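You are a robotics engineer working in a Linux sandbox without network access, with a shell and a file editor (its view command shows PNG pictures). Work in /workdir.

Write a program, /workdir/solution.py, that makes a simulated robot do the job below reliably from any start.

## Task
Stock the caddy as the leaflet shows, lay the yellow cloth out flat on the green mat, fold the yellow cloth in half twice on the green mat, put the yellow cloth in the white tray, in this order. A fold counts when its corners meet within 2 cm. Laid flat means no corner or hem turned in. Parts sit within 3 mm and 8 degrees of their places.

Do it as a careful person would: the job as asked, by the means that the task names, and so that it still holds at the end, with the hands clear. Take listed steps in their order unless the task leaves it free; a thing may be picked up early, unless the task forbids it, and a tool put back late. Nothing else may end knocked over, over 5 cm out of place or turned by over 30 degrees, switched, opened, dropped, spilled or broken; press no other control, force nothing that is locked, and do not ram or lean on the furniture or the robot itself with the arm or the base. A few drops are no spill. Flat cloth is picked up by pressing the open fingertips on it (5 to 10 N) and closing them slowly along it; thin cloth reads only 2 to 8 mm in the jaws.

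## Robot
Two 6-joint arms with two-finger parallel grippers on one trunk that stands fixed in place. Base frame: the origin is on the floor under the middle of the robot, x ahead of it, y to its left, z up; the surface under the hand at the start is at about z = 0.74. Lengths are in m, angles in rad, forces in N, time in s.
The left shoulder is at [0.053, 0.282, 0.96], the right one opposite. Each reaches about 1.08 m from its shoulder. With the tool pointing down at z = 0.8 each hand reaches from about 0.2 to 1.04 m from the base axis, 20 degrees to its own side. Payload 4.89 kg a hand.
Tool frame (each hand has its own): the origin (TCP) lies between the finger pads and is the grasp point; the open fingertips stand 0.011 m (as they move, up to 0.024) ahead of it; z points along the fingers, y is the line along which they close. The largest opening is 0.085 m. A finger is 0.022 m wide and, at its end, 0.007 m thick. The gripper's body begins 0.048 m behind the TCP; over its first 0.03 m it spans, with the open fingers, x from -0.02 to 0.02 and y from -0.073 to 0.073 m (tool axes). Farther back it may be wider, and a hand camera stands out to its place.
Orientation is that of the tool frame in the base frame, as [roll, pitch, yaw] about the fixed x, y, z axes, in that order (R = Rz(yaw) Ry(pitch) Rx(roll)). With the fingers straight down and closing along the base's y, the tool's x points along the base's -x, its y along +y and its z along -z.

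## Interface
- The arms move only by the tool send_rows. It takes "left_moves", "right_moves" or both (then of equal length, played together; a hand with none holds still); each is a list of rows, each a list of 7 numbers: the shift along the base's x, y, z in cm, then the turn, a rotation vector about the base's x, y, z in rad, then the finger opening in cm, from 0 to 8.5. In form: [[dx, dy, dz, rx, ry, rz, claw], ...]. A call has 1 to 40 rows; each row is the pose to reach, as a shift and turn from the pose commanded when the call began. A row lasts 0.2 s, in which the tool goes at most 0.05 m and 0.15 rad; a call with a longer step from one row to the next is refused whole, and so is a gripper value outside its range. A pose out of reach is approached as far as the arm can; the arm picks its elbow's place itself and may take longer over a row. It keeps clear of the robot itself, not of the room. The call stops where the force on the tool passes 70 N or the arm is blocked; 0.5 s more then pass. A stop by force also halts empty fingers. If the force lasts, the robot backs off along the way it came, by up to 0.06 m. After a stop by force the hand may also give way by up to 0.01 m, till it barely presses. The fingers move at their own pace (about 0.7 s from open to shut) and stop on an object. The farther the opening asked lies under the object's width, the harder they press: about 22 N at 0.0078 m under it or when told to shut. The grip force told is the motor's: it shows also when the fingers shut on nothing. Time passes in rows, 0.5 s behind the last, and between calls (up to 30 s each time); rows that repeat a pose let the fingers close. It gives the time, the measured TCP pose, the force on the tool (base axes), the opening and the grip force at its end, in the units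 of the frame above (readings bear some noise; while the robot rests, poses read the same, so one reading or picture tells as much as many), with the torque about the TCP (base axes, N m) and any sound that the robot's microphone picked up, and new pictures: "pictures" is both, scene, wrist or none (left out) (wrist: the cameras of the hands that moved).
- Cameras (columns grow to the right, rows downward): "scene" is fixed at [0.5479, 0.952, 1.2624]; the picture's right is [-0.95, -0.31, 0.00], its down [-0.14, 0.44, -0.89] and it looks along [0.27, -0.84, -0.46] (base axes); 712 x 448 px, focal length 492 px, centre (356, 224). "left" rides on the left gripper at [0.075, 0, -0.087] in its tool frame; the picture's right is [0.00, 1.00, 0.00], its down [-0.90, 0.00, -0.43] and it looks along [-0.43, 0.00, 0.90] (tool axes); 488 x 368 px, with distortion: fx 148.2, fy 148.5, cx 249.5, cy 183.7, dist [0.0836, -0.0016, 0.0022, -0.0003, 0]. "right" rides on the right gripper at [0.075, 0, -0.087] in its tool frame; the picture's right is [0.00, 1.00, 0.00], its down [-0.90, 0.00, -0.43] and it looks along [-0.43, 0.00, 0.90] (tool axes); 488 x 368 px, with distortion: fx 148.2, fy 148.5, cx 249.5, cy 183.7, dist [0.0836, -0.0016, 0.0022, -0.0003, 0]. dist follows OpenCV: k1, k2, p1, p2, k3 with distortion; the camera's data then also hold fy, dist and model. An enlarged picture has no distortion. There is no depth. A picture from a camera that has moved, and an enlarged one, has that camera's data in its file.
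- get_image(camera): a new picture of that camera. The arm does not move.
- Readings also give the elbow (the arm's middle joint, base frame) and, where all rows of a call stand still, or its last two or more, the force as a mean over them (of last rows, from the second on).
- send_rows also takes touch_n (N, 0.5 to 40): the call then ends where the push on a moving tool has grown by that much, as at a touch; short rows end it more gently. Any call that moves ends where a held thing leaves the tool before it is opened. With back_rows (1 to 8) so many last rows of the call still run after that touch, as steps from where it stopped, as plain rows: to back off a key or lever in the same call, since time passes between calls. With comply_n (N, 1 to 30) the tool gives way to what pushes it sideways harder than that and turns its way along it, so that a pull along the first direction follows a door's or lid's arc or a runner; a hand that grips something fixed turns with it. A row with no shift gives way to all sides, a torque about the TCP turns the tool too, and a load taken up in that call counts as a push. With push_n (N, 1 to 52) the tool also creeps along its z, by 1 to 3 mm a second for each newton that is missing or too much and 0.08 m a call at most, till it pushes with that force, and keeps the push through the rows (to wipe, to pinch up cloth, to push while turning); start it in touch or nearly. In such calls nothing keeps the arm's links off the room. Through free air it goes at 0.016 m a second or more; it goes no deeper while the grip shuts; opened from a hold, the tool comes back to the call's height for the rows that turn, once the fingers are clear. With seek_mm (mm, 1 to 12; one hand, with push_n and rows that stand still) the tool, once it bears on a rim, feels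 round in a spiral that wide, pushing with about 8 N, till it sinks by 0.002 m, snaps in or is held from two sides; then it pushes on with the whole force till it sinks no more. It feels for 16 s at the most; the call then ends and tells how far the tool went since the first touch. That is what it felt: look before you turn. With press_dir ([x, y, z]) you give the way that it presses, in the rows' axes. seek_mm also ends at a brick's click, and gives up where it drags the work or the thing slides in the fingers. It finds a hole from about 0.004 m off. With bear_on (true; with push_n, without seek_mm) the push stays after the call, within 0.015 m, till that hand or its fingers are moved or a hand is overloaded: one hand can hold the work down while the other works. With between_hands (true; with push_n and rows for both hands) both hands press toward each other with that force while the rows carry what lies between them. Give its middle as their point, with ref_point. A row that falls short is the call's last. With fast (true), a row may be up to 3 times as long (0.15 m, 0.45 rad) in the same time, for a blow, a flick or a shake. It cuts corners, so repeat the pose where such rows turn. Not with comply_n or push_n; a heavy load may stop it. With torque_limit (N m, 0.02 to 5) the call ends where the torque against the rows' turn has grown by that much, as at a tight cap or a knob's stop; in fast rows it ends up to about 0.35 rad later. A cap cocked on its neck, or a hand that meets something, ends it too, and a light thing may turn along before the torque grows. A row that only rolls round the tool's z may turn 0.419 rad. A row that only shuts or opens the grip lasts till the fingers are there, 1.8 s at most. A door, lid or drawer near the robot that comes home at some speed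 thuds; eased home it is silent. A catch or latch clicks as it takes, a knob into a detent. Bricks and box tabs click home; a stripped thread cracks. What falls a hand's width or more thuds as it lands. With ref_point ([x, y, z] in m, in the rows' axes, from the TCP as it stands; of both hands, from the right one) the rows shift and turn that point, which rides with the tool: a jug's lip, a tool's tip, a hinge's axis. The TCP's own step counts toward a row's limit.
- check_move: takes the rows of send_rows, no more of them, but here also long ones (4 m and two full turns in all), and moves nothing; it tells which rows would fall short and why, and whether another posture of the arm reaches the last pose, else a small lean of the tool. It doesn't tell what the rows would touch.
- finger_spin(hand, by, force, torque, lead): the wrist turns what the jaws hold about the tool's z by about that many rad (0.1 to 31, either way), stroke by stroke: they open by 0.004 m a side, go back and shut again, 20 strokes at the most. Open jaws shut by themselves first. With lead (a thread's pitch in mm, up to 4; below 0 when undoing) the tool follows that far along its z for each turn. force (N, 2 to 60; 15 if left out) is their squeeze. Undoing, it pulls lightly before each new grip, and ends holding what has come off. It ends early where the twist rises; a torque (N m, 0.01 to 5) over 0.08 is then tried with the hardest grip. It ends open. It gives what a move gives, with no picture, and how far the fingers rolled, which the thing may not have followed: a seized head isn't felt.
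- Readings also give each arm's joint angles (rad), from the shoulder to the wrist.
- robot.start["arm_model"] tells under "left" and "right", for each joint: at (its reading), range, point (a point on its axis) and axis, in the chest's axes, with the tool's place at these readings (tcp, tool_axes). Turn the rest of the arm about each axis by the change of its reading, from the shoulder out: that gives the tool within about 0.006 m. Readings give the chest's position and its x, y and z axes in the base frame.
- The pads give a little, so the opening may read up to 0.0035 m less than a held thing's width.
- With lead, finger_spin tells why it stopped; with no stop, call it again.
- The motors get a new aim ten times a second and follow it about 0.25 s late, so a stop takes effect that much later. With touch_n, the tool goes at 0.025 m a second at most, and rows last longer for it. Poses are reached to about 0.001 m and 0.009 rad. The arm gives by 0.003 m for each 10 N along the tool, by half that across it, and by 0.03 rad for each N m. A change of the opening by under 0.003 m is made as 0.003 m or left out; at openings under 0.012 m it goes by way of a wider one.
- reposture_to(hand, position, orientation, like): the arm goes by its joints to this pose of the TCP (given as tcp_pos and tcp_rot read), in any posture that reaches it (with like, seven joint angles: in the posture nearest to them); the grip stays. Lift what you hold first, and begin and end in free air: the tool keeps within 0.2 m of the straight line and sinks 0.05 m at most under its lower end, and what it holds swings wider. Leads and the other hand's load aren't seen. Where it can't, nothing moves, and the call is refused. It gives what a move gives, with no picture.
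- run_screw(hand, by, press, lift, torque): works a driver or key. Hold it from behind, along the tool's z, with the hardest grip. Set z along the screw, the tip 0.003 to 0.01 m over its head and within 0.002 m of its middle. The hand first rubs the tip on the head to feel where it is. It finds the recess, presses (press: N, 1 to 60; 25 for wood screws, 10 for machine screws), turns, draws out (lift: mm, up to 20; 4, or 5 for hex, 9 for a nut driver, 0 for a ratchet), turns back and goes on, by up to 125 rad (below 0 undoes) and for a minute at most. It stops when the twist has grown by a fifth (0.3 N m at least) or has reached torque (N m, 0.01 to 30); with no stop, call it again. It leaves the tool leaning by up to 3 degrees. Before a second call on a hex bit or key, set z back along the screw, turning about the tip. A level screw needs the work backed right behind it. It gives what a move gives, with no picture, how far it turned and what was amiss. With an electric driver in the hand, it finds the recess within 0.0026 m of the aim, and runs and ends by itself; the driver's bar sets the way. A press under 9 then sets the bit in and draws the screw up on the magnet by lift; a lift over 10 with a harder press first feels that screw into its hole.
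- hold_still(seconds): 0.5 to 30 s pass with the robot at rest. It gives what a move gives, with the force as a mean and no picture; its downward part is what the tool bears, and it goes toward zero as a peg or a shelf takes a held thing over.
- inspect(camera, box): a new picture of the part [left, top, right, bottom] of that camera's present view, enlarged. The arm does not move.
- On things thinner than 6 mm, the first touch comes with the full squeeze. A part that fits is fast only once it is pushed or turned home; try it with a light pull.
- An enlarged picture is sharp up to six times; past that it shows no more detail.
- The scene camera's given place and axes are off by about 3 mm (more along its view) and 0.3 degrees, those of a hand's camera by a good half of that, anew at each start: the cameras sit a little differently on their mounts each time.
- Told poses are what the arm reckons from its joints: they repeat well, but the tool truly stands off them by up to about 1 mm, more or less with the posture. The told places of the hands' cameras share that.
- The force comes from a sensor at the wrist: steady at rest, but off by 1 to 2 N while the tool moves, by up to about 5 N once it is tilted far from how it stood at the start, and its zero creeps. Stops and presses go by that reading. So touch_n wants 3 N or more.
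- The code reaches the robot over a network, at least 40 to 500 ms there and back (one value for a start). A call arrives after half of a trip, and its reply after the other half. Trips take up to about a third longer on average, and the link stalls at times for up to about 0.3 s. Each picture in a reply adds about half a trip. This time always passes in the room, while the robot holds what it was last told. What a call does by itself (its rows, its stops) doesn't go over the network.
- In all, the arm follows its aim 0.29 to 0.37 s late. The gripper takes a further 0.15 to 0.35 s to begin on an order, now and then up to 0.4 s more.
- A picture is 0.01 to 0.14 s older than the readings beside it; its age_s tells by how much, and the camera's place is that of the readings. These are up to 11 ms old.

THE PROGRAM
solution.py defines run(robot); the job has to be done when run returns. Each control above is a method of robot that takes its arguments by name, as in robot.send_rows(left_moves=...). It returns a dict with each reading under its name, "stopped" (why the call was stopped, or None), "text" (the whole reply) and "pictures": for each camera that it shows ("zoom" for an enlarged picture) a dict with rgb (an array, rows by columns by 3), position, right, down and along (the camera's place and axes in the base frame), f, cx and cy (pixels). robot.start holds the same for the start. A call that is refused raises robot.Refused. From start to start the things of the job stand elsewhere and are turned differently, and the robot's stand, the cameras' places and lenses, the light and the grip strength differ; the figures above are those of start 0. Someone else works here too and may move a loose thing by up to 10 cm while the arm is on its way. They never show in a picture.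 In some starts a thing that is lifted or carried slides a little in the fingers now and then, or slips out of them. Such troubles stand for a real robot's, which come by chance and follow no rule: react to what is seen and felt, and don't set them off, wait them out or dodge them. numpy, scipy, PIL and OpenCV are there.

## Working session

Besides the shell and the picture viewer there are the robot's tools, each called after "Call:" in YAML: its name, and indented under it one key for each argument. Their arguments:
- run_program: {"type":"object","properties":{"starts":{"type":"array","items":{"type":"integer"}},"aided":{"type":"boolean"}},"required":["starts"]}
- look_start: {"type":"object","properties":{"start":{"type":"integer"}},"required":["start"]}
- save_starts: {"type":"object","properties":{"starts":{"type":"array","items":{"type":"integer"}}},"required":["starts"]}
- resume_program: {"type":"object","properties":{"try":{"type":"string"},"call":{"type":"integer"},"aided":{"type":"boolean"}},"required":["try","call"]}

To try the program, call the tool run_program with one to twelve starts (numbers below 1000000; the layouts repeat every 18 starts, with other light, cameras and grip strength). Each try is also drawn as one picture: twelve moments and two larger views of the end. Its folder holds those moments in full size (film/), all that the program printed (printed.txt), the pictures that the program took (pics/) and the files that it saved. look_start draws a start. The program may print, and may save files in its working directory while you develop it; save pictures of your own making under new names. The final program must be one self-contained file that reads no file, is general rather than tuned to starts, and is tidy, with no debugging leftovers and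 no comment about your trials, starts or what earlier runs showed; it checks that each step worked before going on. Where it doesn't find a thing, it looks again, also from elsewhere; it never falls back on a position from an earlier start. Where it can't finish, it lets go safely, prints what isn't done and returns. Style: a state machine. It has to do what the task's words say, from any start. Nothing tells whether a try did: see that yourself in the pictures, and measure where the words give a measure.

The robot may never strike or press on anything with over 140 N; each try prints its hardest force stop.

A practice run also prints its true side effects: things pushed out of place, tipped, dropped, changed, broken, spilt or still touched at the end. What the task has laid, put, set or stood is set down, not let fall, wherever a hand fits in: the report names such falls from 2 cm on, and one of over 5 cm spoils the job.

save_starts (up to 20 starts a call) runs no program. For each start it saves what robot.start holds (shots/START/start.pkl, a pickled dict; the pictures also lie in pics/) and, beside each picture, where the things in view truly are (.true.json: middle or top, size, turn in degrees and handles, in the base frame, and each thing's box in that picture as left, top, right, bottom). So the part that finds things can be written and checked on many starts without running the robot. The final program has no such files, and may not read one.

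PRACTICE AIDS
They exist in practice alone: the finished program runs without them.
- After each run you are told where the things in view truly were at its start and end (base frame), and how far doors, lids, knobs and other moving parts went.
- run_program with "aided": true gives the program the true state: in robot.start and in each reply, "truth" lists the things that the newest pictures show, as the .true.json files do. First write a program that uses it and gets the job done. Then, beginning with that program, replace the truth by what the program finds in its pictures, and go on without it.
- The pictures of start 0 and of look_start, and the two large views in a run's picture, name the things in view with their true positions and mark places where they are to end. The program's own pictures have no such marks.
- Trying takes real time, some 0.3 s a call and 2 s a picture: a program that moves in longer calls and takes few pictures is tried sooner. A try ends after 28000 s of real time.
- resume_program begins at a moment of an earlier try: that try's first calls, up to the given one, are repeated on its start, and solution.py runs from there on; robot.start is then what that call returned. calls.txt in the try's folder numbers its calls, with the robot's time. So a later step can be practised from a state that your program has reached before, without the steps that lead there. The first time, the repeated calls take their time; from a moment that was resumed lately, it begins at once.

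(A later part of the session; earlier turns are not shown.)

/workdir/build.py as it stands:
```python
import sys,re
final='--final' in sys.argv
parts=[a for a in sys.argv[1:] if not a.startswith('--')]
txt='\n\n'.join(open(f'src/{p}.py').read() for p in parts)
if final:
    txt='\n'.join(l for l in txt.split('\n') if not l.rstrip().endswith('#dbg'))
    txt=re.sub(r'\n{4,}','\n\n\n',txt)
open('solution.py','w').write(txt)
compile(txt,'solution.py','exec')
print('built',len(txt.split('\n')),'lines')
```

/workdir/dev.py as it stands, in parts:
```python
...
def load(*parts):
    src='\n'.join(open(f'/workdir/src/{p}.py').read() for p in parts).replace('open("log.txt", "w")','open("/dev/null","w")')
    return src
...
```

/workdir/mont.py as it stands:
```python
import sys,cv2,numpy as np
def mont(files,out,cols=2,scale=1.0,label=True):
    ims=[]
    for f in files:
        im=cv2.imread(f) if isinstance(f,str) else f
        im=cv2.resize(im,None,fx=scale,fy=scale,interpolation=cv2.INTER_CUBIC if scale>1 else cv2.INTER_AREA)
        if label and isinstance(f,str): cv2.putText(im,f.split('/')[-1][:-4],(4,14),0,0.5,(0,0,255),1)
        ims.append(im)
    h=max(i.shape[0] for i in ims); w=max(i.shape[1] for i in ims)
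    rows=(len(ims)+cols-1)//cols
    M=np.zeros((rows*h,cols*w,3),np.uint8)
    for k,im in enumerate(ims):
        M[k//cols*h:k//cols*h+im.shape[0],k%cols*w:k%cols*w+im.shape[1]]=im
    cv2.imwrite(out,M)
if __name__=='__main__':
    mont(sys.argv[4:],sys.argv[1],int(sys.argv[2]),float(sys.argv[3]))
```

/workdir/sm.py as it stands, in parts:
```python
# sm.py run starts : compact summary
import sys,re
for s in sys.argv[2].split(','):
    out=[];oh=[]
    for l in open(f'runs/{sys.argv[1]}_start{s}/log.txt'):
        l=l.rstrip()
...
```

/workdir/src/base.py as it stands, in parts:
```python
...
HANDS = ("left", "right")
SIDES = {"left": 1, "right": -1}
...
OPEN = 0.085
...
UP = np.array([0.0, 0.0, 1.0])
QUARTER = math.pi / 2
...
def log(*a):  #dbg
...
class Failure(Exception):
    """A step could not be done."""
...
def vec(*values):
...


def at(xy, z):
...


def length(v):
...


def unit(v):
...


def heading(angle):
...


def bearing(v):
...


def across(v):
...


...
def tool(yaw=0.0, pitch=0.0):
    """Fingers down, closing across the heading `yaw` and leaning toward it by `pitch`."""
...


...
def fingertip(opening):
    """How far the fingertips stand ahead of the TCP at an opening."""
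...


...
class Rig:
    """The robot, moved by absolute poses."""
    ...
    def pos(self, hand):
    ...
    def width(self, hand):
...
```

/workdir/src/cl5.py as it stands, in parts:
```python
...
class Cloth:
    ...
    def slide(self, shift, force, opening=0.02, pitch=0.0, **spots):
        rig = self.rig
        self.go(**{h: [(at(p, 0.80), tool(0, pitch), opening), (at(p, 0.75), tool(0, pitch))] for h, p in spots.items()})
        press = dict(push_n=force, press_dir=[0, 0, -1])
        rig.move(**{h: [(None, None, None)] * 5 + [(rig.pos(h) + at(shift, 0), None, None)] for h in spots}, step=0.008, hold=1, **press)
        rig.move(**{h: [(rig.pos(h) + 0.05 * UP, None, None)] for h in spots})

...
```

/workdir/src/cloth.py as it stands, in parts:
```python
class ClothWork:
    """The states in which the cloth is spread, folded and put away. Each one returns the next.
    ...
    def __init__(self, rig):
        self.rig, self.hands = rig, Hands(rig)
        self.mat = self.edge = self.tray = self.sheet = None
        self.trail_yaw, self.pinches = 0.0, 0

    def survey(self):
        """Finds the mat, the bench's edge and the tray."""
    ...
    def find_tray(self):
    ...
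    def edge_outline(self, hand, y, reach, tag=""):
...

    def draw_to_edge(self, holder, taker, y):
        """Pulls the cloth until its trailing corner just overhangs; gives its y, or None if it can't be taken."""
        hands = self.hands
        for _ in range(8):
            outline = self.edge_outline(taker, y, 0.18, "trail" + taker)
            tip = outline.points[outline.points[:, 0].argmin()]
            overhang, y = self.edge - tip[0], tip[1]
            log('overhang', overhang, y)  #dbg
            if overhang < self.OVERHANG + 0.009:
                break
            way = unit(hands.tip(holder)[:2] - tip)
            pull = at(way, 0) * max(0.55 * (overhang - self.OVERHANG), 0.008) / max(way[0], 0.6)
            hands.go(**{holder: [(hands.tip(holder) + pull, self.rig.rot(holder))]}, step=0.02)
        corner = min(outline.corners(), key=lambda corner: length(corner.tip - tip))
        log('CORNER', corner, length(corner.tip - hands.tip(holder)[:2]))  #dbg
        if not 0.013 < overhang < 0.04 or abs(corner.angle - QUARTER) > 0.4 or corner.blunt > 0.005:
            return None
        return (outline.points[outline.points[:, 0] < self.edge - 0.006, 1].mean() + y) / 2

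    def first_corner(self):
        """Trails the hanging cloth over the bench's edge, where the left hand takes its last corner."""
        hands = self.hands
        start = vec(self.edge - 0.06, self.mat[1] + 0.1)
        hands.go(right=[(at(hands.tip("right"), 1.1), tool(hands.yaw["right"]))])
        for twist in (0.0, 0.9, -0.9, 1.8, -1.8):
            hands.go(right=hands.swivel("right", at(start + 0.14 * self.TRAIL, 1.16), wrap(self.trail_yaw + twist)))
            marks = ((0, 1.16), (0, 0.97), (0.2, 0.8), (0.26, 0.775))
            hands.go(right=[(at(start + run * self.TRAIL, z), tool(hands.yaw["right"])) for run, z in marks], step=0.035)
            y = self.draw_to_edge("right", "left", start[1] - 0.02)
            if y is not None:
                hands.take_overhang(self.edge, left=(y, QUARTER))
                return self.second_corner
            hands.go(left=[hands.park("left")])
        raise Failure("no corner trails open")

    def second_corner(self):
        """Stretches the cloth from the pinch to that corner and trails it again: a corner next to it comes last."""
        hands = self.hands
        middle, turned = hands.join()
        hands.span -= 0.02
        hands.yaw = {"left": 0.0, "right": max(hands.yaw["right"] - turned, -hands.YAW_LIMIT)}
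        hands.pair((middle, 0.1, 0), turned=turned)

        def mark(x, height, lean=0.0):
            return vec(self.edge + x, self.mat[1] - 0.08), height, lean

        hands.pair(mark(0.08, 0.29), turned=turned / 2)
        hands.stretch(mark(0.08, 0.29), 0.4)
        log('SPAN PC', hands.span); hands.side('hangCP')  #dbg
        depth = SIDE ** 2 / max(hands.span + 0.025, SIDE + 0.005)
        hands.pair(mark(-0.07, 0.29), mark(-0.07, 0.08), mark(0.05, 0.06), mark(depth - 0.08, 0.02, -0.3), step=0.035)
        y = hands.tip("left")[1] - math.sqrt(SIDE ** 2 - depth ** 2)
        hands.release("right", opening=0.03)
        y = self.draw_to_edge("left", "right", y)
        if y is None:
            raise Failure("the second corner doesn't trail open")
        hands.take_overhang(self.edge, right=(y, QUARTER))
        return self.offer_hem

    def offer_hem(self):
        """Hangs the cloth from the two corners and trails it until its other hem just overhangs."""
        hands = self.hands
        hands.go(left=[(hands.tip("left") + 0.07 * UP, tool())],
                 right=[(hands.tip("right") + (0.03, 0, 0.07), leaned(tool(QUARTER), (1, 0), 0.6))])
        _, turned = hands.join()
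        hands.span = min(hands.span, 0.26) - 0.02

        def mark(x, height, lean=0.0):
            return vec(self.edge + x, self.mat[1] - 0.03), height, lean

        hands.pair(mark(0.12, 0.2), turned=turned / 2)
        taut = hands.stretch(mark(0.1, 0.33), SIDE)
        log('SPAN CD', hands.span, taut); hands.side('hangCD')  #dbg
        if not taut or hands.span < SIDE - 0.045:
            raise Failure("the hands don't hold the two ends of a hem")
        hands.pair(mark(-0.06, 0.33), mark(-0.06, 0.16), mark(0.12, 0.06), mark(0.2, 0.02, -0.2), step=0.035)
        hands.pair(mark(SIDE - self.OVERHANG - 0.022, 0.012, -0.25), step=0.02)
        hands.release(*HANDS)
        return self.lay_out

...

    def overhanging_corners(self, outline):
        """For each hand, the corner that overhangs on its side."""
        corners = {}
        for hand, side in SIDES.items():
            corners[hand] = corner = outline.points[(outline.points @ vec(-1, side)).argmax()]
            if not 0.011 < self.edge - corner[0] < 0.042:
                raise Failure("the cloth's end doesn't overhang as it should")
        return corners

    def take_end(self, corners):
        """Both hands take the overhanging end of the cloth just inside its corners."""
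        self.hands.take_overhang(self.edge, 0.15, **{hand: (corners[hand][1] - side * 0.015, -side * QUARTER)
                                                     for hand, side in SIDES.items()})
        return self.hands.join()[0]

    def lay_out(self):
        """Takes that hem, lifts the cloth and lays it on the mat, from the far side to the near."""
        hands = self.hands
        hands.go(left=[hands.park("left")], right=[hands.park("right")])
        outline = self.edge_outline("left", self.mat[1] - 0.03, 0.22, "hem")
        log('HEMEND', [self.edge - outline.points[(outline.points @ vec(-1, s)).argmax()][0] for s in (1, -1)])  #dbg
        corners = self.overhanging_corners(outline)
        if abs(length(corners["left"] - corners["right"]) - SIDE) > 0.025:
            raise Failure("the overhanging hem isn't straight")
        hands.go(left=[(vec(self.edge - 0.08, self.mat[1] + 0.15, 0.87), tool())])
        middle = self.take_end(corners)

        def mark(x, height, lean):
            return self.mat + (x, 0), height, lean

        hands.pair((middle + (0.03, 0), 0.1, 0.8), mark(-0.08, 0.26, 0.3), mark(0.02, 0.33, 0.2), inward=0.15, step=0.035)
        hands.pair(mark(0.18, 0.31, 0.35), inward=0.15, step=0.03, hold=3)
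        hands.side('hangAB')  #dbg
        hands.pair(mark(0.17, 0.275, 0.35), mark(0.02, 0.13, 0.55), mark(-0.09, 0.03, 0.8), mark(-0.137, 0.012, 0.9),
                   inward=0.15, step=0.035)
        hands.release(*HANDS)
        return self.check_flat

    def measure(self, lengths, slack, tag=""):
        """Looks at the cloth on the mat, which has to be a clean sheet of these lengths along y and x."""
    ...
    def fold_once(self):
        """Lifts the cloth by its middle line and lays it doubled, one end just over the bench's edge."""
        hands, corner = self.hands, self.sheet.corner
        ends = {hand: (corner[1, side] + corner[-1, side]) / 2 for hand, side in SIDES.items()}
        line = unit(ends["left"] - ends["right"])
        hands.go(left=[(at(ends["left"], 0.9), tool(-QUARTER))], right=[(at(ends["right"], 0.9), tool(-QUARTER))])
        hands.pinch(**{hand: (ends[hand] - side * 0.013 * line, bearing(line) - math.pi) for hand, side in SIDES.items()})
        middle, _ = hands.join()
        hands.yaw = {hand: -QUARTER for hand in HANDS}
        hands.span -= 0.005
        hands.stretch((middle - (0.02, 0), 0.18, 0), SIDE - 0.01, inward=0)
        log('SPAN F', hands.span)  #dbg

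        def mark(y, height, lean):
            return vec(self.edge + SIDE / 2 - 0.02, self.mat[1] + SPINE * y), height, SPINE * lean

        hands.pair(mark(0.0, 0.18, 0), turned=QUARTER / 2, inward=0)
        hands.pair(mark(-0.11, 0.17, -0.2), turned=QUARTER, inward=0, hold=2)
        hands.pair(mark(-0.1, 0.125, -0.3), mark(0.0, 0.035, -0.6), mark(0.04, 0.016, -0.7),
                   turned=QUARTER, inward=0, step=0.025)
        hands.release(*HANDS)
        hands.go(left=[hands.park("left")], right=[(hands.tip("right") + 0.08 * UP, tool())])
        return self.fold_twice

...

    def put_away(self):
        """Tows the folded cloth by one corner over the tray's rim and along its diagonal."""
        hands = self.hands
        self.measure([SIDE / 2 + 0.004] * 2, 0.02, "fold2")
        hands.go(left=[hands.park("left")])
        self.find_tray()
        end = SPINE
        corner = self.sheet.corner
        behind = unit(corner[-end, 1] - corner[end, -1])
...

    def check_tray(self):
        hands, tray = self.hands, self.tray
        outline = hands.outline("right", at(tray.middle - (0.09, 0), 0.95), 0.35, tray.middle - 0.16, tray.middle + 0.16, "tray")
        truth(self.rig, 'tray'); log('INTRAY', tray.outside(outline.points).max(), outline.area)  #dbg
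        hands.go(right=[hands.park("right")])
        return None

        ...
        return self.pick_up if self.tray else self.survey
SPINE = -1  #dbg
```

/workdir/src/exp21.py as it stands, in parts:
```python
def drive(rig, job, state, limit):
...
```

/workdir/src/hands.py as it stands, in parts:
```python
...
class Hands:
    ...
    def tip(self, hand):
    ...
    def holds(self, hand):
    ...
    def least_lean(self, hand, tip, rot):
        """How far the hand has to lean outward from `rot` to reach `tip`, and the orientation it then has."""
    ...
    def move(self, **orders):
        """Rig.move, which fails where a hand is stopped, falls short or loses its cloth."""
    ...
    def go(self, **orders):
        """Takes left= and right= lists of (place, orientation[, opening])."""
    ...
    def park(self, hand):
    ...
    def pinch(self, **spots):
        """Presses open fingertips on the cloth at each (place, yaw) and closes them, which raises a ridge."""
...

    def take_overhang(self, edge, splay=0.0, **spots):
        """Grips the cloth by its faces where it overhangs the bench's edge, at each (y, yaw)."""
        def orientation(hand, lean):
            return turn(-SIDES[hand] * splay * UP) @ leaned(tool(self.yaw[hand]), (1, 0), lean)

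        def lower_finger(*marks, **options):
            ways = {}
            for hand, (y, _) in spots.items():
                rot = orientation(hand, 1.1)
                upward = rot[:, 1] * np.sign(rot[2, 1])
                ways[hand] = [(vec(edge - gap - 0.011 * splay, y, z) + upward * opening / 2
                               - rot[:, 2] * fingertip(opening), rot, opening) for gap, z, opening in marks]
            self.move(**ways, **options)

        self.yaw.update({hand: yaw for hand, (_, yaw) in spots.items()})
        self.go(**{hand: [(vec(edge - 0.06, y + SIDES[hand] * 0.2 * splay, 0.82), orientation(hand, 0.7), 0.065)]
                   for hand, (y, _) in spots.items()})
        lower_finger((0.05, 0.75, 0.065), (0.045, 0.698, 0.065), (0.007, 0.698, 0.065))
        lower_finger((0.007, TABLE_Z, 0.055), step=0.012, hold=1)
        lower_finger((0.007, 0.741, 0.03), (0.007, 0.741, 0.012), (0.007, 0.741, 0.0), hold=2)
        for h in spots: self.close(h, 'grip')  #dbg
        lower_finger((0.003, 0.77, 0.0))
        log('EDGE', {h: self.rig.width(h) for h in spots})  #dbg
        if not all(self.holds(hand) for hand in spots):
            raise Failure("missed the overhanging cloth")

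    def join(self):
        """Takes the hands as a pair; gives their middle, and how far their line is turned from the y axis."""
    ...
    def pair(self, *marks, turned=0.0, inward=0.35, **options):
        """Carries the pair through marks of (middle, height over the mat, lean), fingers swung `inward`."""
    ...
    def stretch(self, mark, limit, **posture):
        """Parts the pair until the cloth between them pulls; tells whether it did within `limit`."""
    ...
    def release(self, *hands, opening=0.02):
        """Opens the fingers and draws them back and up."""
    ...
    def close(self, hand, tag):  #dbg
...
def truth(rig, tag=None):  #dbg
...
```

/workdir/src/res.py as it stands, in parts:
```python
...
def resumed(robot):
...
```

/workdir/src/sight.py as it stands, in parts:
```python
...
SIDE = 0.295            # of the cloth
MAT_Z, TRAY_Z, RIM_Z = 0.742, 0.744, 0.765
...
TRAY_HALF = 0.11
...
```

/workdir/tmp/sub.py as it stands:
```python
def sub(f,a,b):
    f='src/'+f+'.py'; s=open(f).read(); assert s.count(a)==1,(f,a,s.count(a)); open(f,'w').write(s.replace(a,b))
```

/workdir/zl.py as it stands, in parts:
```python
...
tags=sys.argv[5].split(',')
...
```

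View /workdir/tmp/m.png

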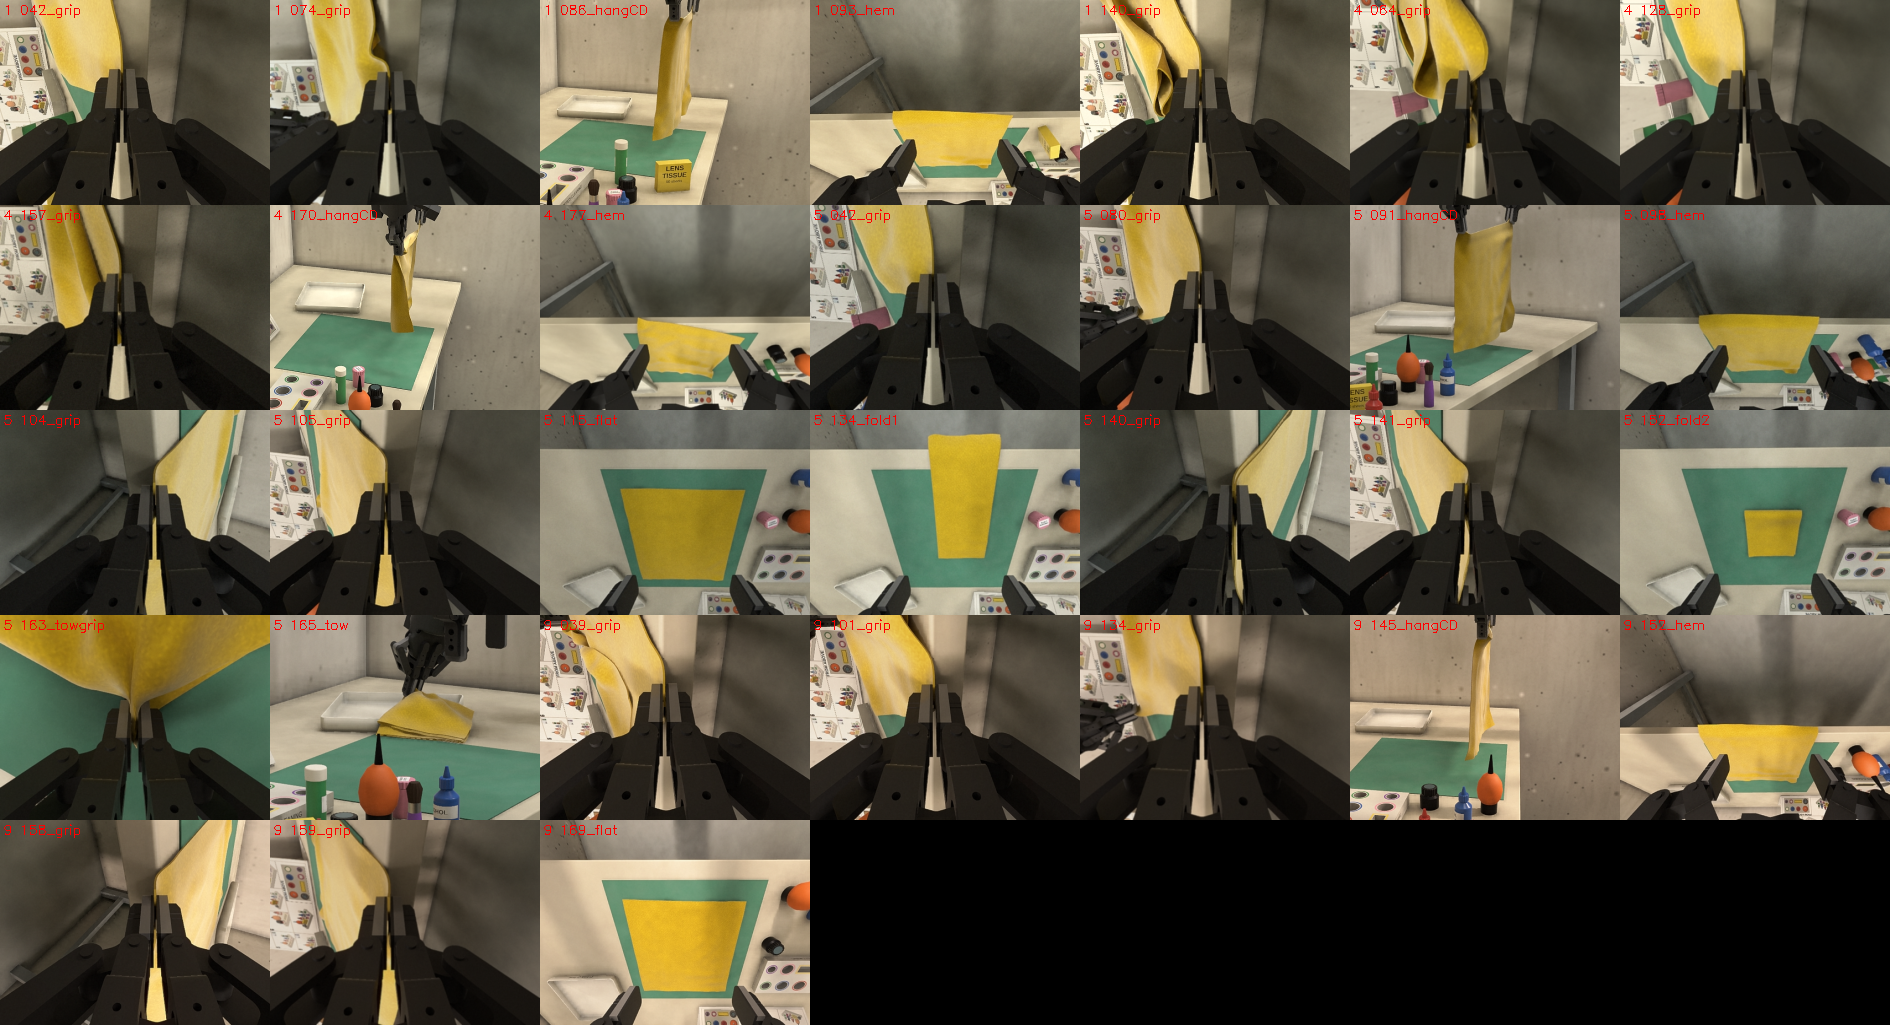

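```bash
cd /workdir && grep -A22 'SPAN CD' runs/032_start4/log.txt | cut -c1-220; grep -A8 'SPAN CD' runs/032_start1/log.txt | cut -c1-220;  python3 zl.py 032 488 3 4,1 hem,hangCD
```

```text
SPAN CD 0.2786 True
  #170 zoom scene hangCD
   cloth [228, 251, 283, 289, 354, 377] [[0.647, 0.029, 0.864], [0.7, 0.044, 1.085], [0.693, -0.239, 1.091], [0.709, -0.207, 0.804]] 0.12 1.091
  #171 t=279.4 l:[0.7986, 0.0501, 0.784] F[0.8, -4.9, -2.6] w0.0016 g42.0 r:[0.798, -0.244, 0.7831] F[0.9, 4.0, 1.2] w0.0016 g37.6
  #172 t=280.9 l:[0.8487, 0.0505, 0.775] F[0.0, -5.5, -1.2] w0.0016 g41.6 r:[0.8486, -0.2444, 0.7764] F[-0.4, 5.5, 3.0] w0.0016 g36.9
  #173 t=283.2 l:[0.8484, 0.0496, 0.776] F[1.8, -0.5, -1.5] w0.0195 g0.0 r:[0.8485, -0.2435, 0.7768] F[0.8, 0.5, 1.2] w0.0195 g0.0
  #174 t=284.6 l:[0.8592, 0.0661, 0.8713] F[0.7, -1.3, -2.0] w0.0195 g0.0 r:[0.8591, -0.2597, 0.8721] F[1.4, 0.4, 0.9] w0.0195 g0.0
STATE lay_out 284.6
  #175 t=288.0 l:[0.5493, 0.3996, 1.0238] F[0.7, -0.1, -1.7] w0.0851 g0.0 r:[0.5496, -0.3997, 1.0231] F[0.2, 0.1, -0.4] w0.0851 g0.2
  #176 t=291.3 l:[0.4959, -0.0772, 0.8912] F[0.1, 0.6, -2.0] w0.0851 g0.0
  #177 zoom left hem
   cloth [271, 276, 294, 294, 395, 406] [[0.651, 0.084, 0.743], [0.915, 0.027, 0.759], [0.87, -0.245, 0.743], [0.58, -0.201, 0.732]] 0.93 0.759
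HEMEND [np.float64(-0.05448331412923335), np.float64(0.020215695283503865)]
FAIL lay_out the cloth's end doesn't overhang as it should
  #178 zoom scene fail
   cloth [271, 276, 294, 294, 395, 406] [[0.651, 0.084, 0.743], [0.915, 0.027, 0.759], [0.87, -0.245, 0.743], [0.58, -0.201, 0.732]] 0.93 0.759
SPAN CD 0.265 True
  #86 zoom scene hangCD
   cloth [273, 283, 292, 296, 398, 410] [[0.741, -0.185, 1.093], [0.751, 0.088, 1.086], [0.78, 0.073, 0.792], [0.739, -0.207, 0.802]] 0.09 1.093
  #87 t=133.0 l:[0.8451, 0.0916, 0.7841] F[-0.4, -4.9, -0.8] w0.0015 g34.0 r:[0.8459, -0.1896, 0.7842] F[-1.1, 3.1, 0.4] w0.0015 g33.5
  #88 t=134.5 l:[0.8955, 0.0913, 0.7756] F[-1.7, -5.1, -0.2] w0.0015 g33.6 r:[0.8966, -0.1901, 0.7753] F[-0.5, 3.0, 1.2] w0.0015 g34.3
  #89 t=136.5 l:[0.8956, 0.0912, 0.7757] F[-0.6, -0.1, -0.6] w0.0196 g0.0 r:[0.8959, -0.1912, 0.7744] F[-0.2, -0.8, 0.4] w0.0196 g0.0
  #90 t=137.9 l:[0.9017, 0.1076, 0.8716] F[-0.4, -0.2, -1.2] w0.0196 g0.1 r:[0.9047, -0.205, 0.8713] F[-0.4, -1.2, 0.7] w0.0196 g0.0
STATE lay_out 137.9
  #91 t=141.2 l:[0.5498, 0.3993, 1.0235] F[-0.9, -0.7, -0.4] w0.0851 g0.1 r:[0.5496, -0.4002, 1.0236] F[-0.9, 0.0, -0.5] w0.0851 g0.1
```

View /workdir/tmp/m.png

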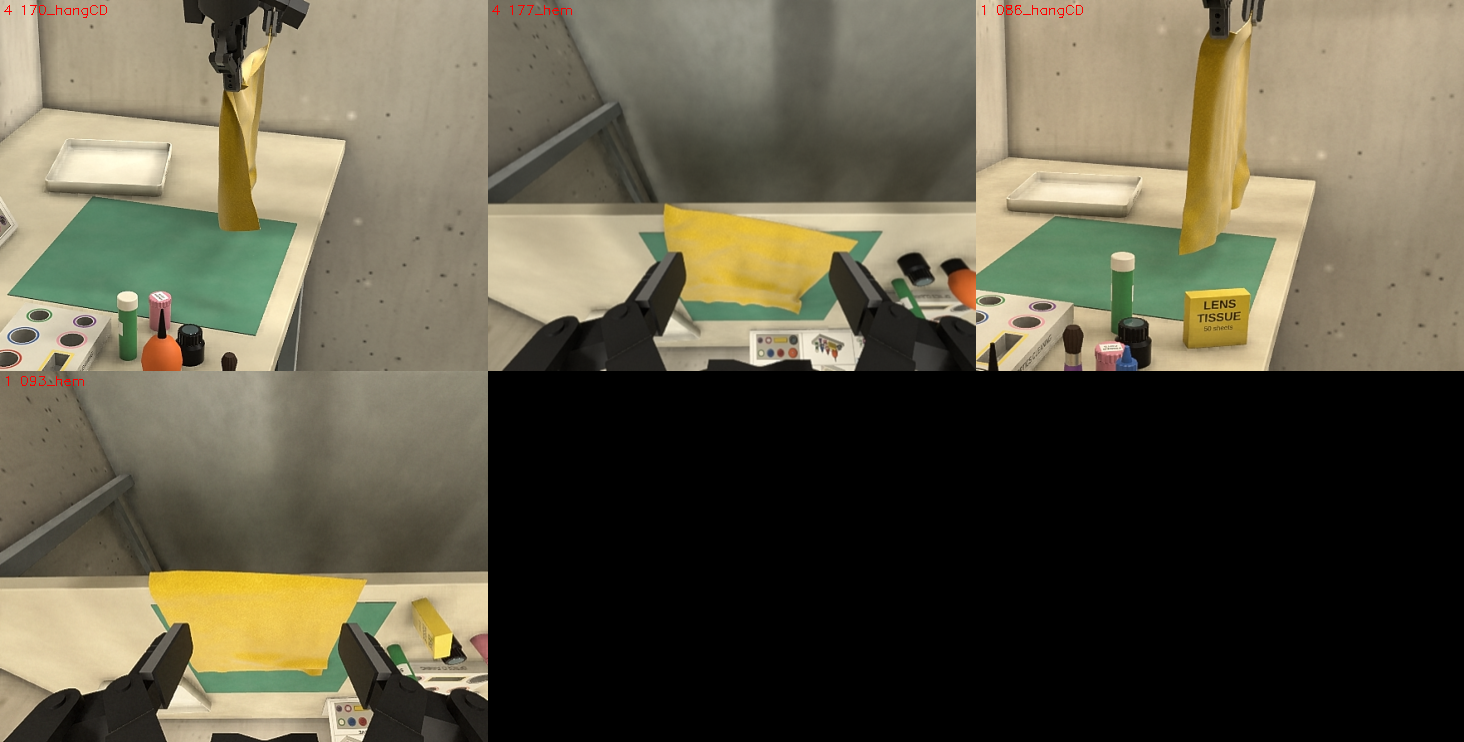

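```bash
cd /workdir
python3 - <<'E'
import sys; sys.path.insert(0,'tmp')
from sub import sub
sub('hands','''    def take_overhang(self''','''    def slide(self, **spots):
        """Presses the fingertips on flat cloth at each (place, shift) and draws it along."""
        self.go(**{hand: [(at(point, MAT_Z + height), tool(), 0.02) for height in (0.08, 0.008)]
                   for hand, (point, _) in spots.items()})
        self.rig.move(**{hand: [(None, None, None)] * 5 + [(self.rig.pos(hand) + at(shift, -0.008), None, None)]
                         for hand, (_, shift) in spots.items()}, step=0.008, hold=1, push_n=4, press_dir=[0, 0, -1])
        self.go(**{hand: [(self.tip(hand) + 0.1 * UP, tool())] for hand in spots})

    def take_overhang(self''')
sub('hands','at(shift, -0.008)','at(shift, 0)')
sub('cloth','''    def draw_to_edge(self, holder, taker, y):
        """Pulls the cloth until its trailing corner just overhangs; gives its y, or None if it can't be taken."""''','''    def draw_to_edge(self, holder, taker, y, least):
        """Pulls the cloth until its trailing corner just overhangs.

        Gives the corner's y, or None unless it lies open and at least `least` from the holding hand.
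        """''')
sub('cloth','for _ in range(8):','for _ in range(10):')
sub('cloth','''        if not 0.013 < overhang < 0.04 or abs(corner.angle - QUARTER) > 0.4 or corner.blunt > 0.005:
            return None''','''        if length(tip - hands.tip(holder)[:2]) < least - 0.06:
            raise Failure("the cloth hangs bunched")
        if (not 0.015 < overhang < 0.04 or abs(corner.angle - QUARTER) > 0.4 or corner.blunt > 0.005
                or length(tip - hands.tip(holder)[:2]) < least):
            return None''')
sub('cloth','start[1] - 0.02)','start[1] - 0.04, SIDE)')
sub('cloth','(0.26, 0.775))','(0.28, 0.775))')
sub('cloth','self.draw_to_edge("left", "right", y)','self.draw_to_edge("left", "right", y, 0.7 * SIDE)')
sub('cloth','mark(depth - 0.08, 0.02, -0.3)','mark(depth - 0.12, 0.02, -0.3)')
sub('cloth','''        hands.pair(mark(-0.06, 0.33)''','''        hands.span -= 0.007
        hands.pair(mark(-0.06, 0.33)''')
sub('cloth','SIDE - self.OVERHANG - 0.022','SIDE - 0.047')
s=open('src/cloth.py').read()
a=s.index('    def overhanging_corners'); b=s.index('    def take_end')
s=s[:a]+'''    def near_corners(self):
        """The two ends of the hem that lies toward the bench's edge, by the hand on their side."""
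        self.hands.go(right=[self.hands.park("right")])
        outline = self.edge_outline("left", self.mat[1] - 0.03, 0.24, "hem")
        corners = {hand: outline.points[(outline.points @ vec(-1, side)).argmax()] for hand, side in SIDES.items()}
        log('HEMEND', np.array([self.edge - c[0] for c in corners.values()]), length(corners["left"] - corners["right"]))  #dbg
        if abs(length(corners["left"] - corners["right"]) - SIDE) > 0.025:
            raise Failure("the near hem isn't straight")
        self.hands.go(left=[(vec(self.edge - 0.08, self.mat[1] + 0.15, 0.87), tool())])
        return corners

    def align_hem(self):
        """Slides the cloth toward the edge where its hem overhangs too little."""
        for _ in range(3):
            self.corners = self.near_corners()
            overhang = {hand: self.edge - corner[0] for hand, corner in self.corners.items()}
            if max(overhang.values()) > 0.045:
                break
            if min(overhang.values()) > 0.017:
                return self.lay_out
            along = unit(self.corners["left"] - self.corners["right"])
            self.hands.slide(**{hand: (self.corners[hand] - 0.075 * across(along) - side * 0.035 * along,
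                                       vec(min(overhang[hand] - 0.026, 0), 0)) for hand, side in SIDES.items()})
        raise Failure("the hem doesn't overhang as it should")

'''+s[b:]
a=s.index('        hands.go(left=[hands.park("left")], right=[hands.park("right")])\n        outline = self.edge_outline'); b=s.index('        middle = self.take_end(corners)')
s=s[:a]+s[b:].replace('self.take_end(corners)','self.take_end(self.corners)',1)
s=s.replace('''        hands.release(*HANDS)
        return self.lay_out''','''        hands.release(*HANDS)
        return self.align_hem''').replace('self.tray = self.sheet = None','self.tray = self.corners = self.sheet = None')
a=s.index('        hands.go(left=[(at(ends["left"], 0.9)'); b=s.index('        return self.fold_twice')
s=s[:a]+'''        yaw = SPINE * QUARTER
        hands.go(**{hand: [(at(ends[hand], 0.9), tool(yaw))] for hand in HANDS})
        hands.pinch(**{hand: (ends[hand] - side * 0.013 * line, yaw + bearing(line) - QUARTER)
                       for hand, side in SIDES.items()})
        middle, _ = hands.join()
        hands.yaw = {hand: yaw for hand in HANDS}
        hands.span -= 0.005
        hands.stretch((middle - (0.02, 0), 0.18, 0), SIDE - 0.01, inward=0)
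        log('SPAN F', hands.span)  #dbg

        def mark(y, height, lean):
            return vec(self.edge + SIDE / 2 - 0.022, self.mat[1] + SPINE * y), height, lean

        hands.pair(mark(0.0, 0.18, 0), turned=-yaw / 2, inward=0)
        hands.pair(mark(-0.11, 0.17, 0.2), turned=-yaw, inward=0, hold=2)
        hands.pair(mark(-0.1, 0.125, 0.3), mark(0.0, 0.035, 0.6), mark(0.04, 0.016, 0.7),
                   turned=-yaw, inward=0, step=0.025)
        hands.release(*HANDS)
        hands.pair(mark(0.0, 0.2, 0), turned=-yaw / 2, inward=0)
'''+s[b:]
a=s.index('    def put_away'); b=s.index('    def check_tray')
s=s[:a]+'''    def tow_way(self):
        """The way in which the cloth enters the tray, near its diagonal, and the hand's lean at the end of it."""
        way = heading(self.tray.yaw - QUARTER / 2 - np.clip(self.tray.yaw, 0, 0.2))
        end = at(self.tray.middle + 0.07 * way, TRAY_Z + 0.008)
        return way, self.hands.least_lean("right", end, tool(bearing(way)))[0]

    def pull_tray(self):
        """Draws the tray a little nearer by its front wall."""
        hands, tray = self.hands, self.tray
        ahead, rot = heading(tray.yaw), tool(tray.yaw)
        spot = tray.middle - (TRAY_HALF - 0.035) * ahead
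        hands.go(right=[(at(spot, z), rot, 0.07) for z in (0.84, RIM_Z + 0.01)])
        rot = self.rig.rot("right")
        hands.go(right=[(at(spot, TRAY_Z + 0.004), rot)], touch_n=10)
        hands.go(right=[(at(spot - 0.055 * ahead, TRAY_Z + 0.004), rot)], touch_n=20)
        hands.go(right=[(at(spot - 0.04 * ahead, z), rot) for z in (TRAY_Z + 0.006, 0.84)])
        self.pulled = True
        self.find_tray()

    def put_away(self):
        """Tows the folded cloth by one corner over the tray's rim and along its diagonal."""
        hands = self.hands
        self.measure([SIDE / 2 + 0.004] * 2, 0.02, "fold2")
        hands.go(left=[hands.park("left")])
        self.find_tray()
        if self.tow_way()[1] > 0.5 and not self.pulled:
            self.pull_tray()
        way, lean = self.tow_way()
        log('TOW', math.degrees(bearing(way)), lean)  #dbg
        end = SPINE
        corner = self.sheet.corner
        behind = unit(corner[-end, 1] - corner[end, -1])
        spot = corner[end, -1] + DEPTH * behind
        pitch = min(lean / 2, 0.3) * (end > 0)
        rot = tool(bearing(-behind), pitch)

        def low(height, opening):
            return at(spot, MAT_Z + height + 0.011 * math.sin(pitch)) - rot[:, 2] * fingertip(opening), rot, opening

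        hands.move(right=[low(0.1, 0.08), low(0.05, 0.08), low(0.002, 0.08)], hold=1)
        for opening in (0.06, 0.04, 0.025, 0.012, 0, 0):
            hands.move(right=[low(0.0015, opening)], hold=1)
        hands.close('right', 'towgrip'); log('TOWGRIP', self.rig.width('right')); truth(self.rig, 'grip')  #dbg
        if not hands.holds("right"):
            raise Failure("missed the folded cloth")
        marks = [(self.tray.middle + run * way, height) for run, height in (
            (-0.17, 0.04), (-0.14, 0.045), (-0.06, 0.045), (0.01, 0.04), (0.05, 0.025), (0.07, 0.008))]
        marks.insert(0, (spot + 0.02 * unit(unit(marks[0][0] - spot) - behind), 0.015))
        path, here, trailer = [], at(spot, MAT_Z), spot + 0.06 * behind
        for point, height in marks:
            goal = at(point, TRAY_Z + height)
            for place in np.linspace(here, goal, math.ceil(length(goal - here) / 0.014) + 1)[1:]:
                ahead = unit(place[:2] - trailer)
                trailer = place[:2] - 0.06 * ahead
                path.append((place, tool(bearing(ahead), pitch)))
            here = goal
        for n in (-18, -10, -4):  #dbg
            hands.go(right=path[:n], swing=0.1); hands.side('tow', ['right']); truth(self.rig, 'tow'); path = path[n:]  #dbg
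        hands.go(right=path, swing=0.1); hands.side('tow', ['right']); truth(self.rig, 'tow')
        hands.release("right", opening=0.05)
        return self.check_tray

'''+s[b:]
s=s.replace("self.trail_yaw, self.pinches = 0.0, 0","self.trail_yaw, self.pinches, self.pulled = 0.0, 0, False").replace("SPINE = -1  #dbg","SPINE = -1; DEPTH = 0.026  #dbg")
open('src/cloth.py','w').write(s)
s=open('src/exp21.py').read()
open('src/drive.py','w').write(s[:s.index('def run')])
open('src/exp21.py','w').write(s[s.index('def run'):])
E
cat > src/exp22.py <<'E'
def run(robot):
    global SPINE
    SPINE = 1
    rig = Rig(resumed(robot))
    job = ClothWork(rig)
    try:
        job.survey()
        drive(rig, job, job.check_flat, 1)
    except Exception as e:
        import traceback; log(traceback.format_exc()); print(repr(e)[:200])
    print("time", rig.last["time"])
E
python3 build.py base colour items sight hands cloth res drive exp22
```

```text
built 1246 lines
```

Call:
resume_program:
  try: "032_start9"
  call: 169
  aided: true

```text
start 9: the program ran to its end; ended at 448 s after 77 calls; force stops 0; side effects: none; picture: runs/033_start9/film.png
truly, at the start (base frame, m): air blower middle [0.709, 0.272, 0.802], turned 57.0 degrees; acetone dropper middle [0.805, 0.45, 0.785], turned -109.0 degrees; alcohol dropper middle [0.752, 0.354, 0.785], turned 64.0 degrees; swab tube middle [0.7, 0.594, 0.787], turned 168.0 degrees; inspection loupe middle [0.832, 0.269, 0.763], turned 149.0 degrees; lens tissue pack middle [0.827, 0.598, 0.771], turned 101.0 degrees; finger cot tub middle [0.727, 0.415, 0.765], turned 109.0 degrees; lens brush middle [0.819, 0.521, 0.786], turned -87.0 degrees; yellow cloth middle [0.787, -0.271, 0.758], its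 own corners [[0.751, -0.176, 0.741], [0.821, -0.203, 0.743], [0.835, -0.226, 0.755], [0.692, -0.365, 0.741]], 26% lying open; green mat top [0.87, 0.03, 0.742], turned -90.0 degrees; white tray top [1.056, -0.307, 0.744], turned -88.0 degrees
truly, at the end (base frame, m): air blower middle [0.709, 0.272, 0.802], turned 57.0 degrees; acetone dropper middle [0.805, 0.45, 0.785], turned -109.0 degrees; alcohol dropper middle [0.752, 0.354, 0.785], turned 64.0 degrees; swab tube middle [0.7, 0.594, 0.787], turned 168.0 degrees; inspection loupe middle [0.832, 0.269, 0.763], turned 149.0 degrees; lens tissue pack middle [0.827, 0.598, 0.771], turned 101.0 degrees; finger cot tub middle [0.727, 0.415, 0.765], turned 109.0 degrees; lens brush middle [0.819, 0.521, 0.786], turned -87.0 degrees; yellow cloth middle [1.02, -0.3, 0.75], its own corners [[1.082, -0.38, 0.746], [1.067, -0.374, 0.768], [1.078, -0.371, 0.772], [1.076, -0.372, 0.767]], 25% lying open; green mat top [0.87, 0.03, 0.742], turned -90.0 degrees; white tray top [1.02, -0.308, 0.744], turned -87.0 degrees
time 448.1
```

```bash
cd /workdir; python3 sm.py 033 9; grep 'TRAY' runs/033_start9/log.txt | cut -c1-140; python3 zl.py 033 400 4 9 fold1,fold2,towgrip,tow,tray
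```

```text
== 9 
   RES flat [295, 296, 298, 299, 417, 423]  0.99 0.747 | SHEET Sheet([0.871 0.029] L[295. 299. 295. 296.] b4.2 r0.8) | PINCH 0.0023, 0.0023 | SPAN F 0.2775 | 
   RES fold1 [2, 2, 292, 293, 294, 294]  0.52 0.75 | SHEET Sheet([0.772 0.013] L[148. 295. 147. 293.] b5.4 r0.7) | OVER [0.0198 0.0182] | EDGE 0.0023, 0.0023 | 
   RES fold2 [2, 3, 4, 5, 7, 9]  0.27 0.756 | SHEET Sheet([0.845 0.014] L[149. 148. 152. 150.] b4.0 r0.7) | TOW -45.0 0.4 | TOWGRIP 0.004 | 
   RES grip [6, 9, 11, 17, 21, 23]  0.22 0.779 | 
   RES tow [6, 7, 11, 18, 20, 22]  0.2 0.82 | 
   RES tow [6, 8, 11, 18, 21, 23]  0.19 0.82 | 
   RES tow [5, 8, 10, 18, 21, 23]  0.2 0.808 | 
   RES tow [5, 9, 10, 19, 22, 24]  0.22 0.782 | 
   RES tray [5, 9, 12, 23, 27, 28]  0.25 0.776 | INTRAY -0.0094 0.0219
TRAY 0.7255 [ 1.0562 -0.3054] 0.0346 {'name': 'white tray', 'top': [1.056, -0.307, 0.744], 'size': [0.21, 0.21], 'yaw': -88.0}
TRAY 0.7112 [ 1.0553 -0.305 ] 0.0546 {'name': 'white tray', 'top': [1.056, -0.307, 0.744], 'size': [0.21, 0.21], 'yaw': -88.0}
TRAY 0.8111 [ 1.0198 -0.3065] 0.0546 {'name': 'white tray', 'top': [1.02, -0.308, 0.744], 'size': [0.21, 0.21], 'yaw': -87.0}
INTRAY -0.0094 0.0219
```

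View /workdir/tmp/m.png

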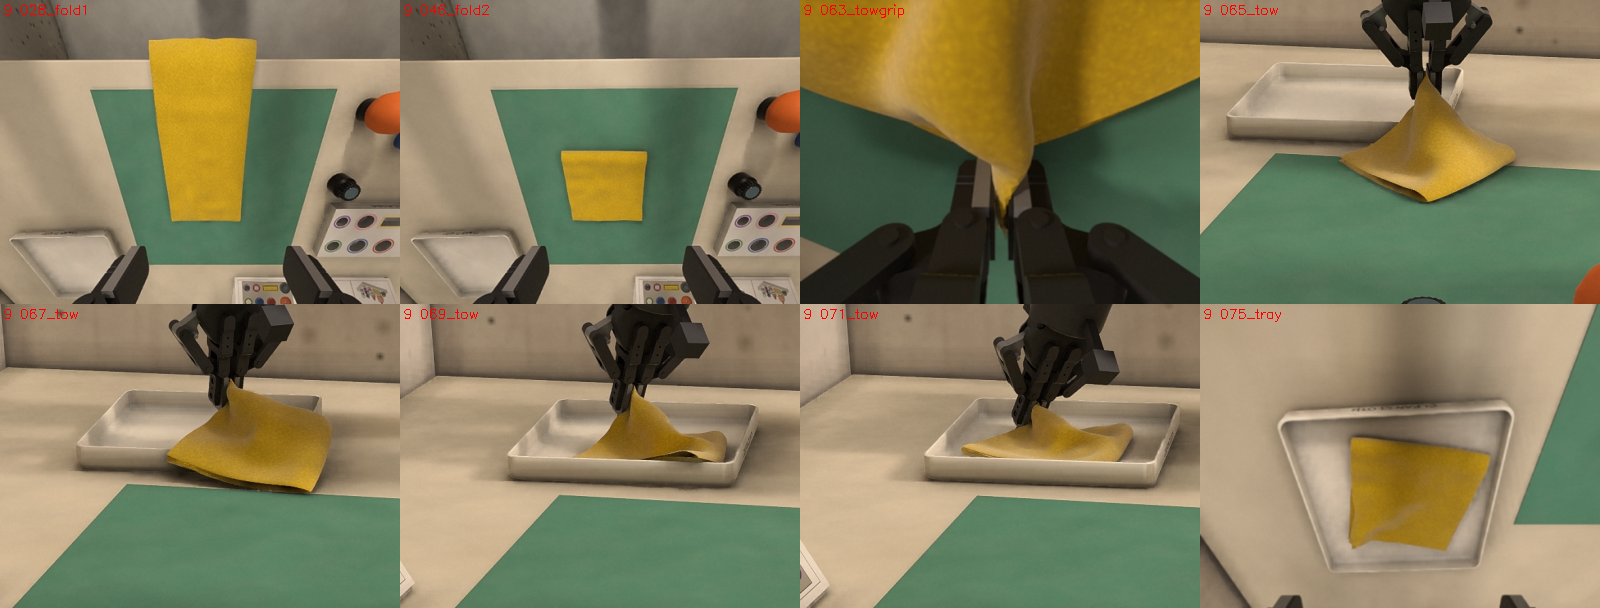

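```bash
cd /workdir
for s in 1 13; do grep -B5 -A6 '^FAIL put' runs/030_start$s/log.txt | cut -c1-260; done; cat runs/030_*/log.txt | grep '^FOUND' | awk '{for(i=1;i<=NF;i++) if($i ~ /^[0-9.]+$/){print $2,$i,$(i+1);break}}' | sort -k1,1 -k3,3n | awk '{if($1!=p){print "min",$0}; p=$1}';  cat runs/030_*/log.txt | grep '^TOP' | awk '{for(i=1;i<=NF;i++) if($i ~ /^[0-9.]+$/){print $2,$i;break}}' | sort -k1,1 -k2,2n | awk '{if($1!=p){print "min top",$0}; p=$1}'; python3 - <<'E'
import glob,pickle,cv2,numpy as np
from mont import mont
ims=[]
for f in sorted(glob.glob('runs/030_start3/z*_pre.pkl'))+sorted(glob.glob('runs/030_start13/z*_fail.pkl'))+sorted(glob.glob('runs/030_start1/z*_fail.pkl')):
    ims.append(cv2.resize(pickle.load(open(f,'rb'))['pic']['rgb'][:,:,::-1],(366,276)))
mont(ims,'tmp/m.png',4,1.0)
E
```

```text
  #105 t=164.8 l:[0.7055, 0.2126, 0.7982] F[-0.6, -0.4, 0.7] w0.0196 g34.2
GRIP 0.0196
STATE put lens tissue pack 164.8
  #106 t=166.6 l:[0.7057, 0.2126, 0.9395] F[0.1, -0.2, -0.5] w0.0196 g33.8
  #107 t=168.7 l:[0.8516, 0.3181, 0.9395] F[-1.0, -0.5, 0.2] w0.007 g0.1 heard: thud stopped in row 8 (left hand): the held thing left the tool; the commanded pose is now the measured one
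FAIL put stopped in row 8 (left hand): the held thing left the tool; the commanded pose is now the measured one
  #108 zoom left fail
  #109 zoom scene failscene
TRUTH {'name': 'lens tissue pack', 'centre': [0.807, 0.286, 0.771], 'size': [0.07, 0.02, 0.062], 'yaw': -120.0, 'tilt': 0, 'foot_top_z': [0.74, 0.802]}
  #110 t=170.9 l:[0.8518, 0.3182, 0.9394] F[-0.8, -0.7, -0.5] w0.007 g0.0
  #111 zoom left fail
TRUTH {'name': 'lens tissue pack', 'centre': [0.807, 0.286, 0.771], 'size': [0.07, 0.02, 0.062], 'yaw': -120.0, 'tilt': 0, 'foot_top_z': [0.74, 0.802]}
  #19 t=40.2 l:[0.8003, 0.3942, 0.8016] F[-1.6, -0.4, 2.2] w0.0449 g15.4
GRIP 0.0449
STATE put air blower 40.2
  #20 t=42.1 l:[0.8007, 0.3951, 0.9433] F[-1.6, -1.0, -1.2] w0.0449 g14.7
  #21 t=43.7 l:[0.9045, 0.4449, 0.9423] F[-2.2, -0.5, -0.1] w0.04 g0.0 heard: thud stopped in row 4 (left hand): the held thing left the tool; the commanded pose is now the measured one
FAIL put stopped in row 4 (left hand): the held thing left the tool; the commanded pose is now the measured one
  #22 zoom left fail
  #23 zoom scene failscene
TRUTH {'name': 'air blower', 'centre': [0.838, 0.299, 0.768], 'size': [0.052, 0.052, 0.125], 'yaw': -127.0, 'tilt': 81, 'foot_top_z': [0.726, 0.81]}
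  #24 t=46.8 l:[0.9044, 0.4448, 0.9419] F[-1.4, -0.7, -0.5] w0.04 g0.0
  #25 zoom left fail
TRUTH {'name': 'air blower', 'centre': [0.837, 0.294, 0.767], 'size': [0.052, 0.052, 0.125], 'yaw': -119.0, 'tilt': 81, 'foot_top_z': [0.723, 0.811]}
min acetone 0.677 0.6951
min air 0.9253 0.8776
min alcohol 0.7719 0.851
min finger 0.5698 0.7657
min inspection 0.5508 0.5578
min lens 0.4221 0.557
min swab 0.3594 0.5385
min top acetone 0.7591
min top air 0.935
min top alcohol 0.865
min top finger 0.7629
min top inspection 0.6129
min top lens 0.7897
min top swab 0.8185
```

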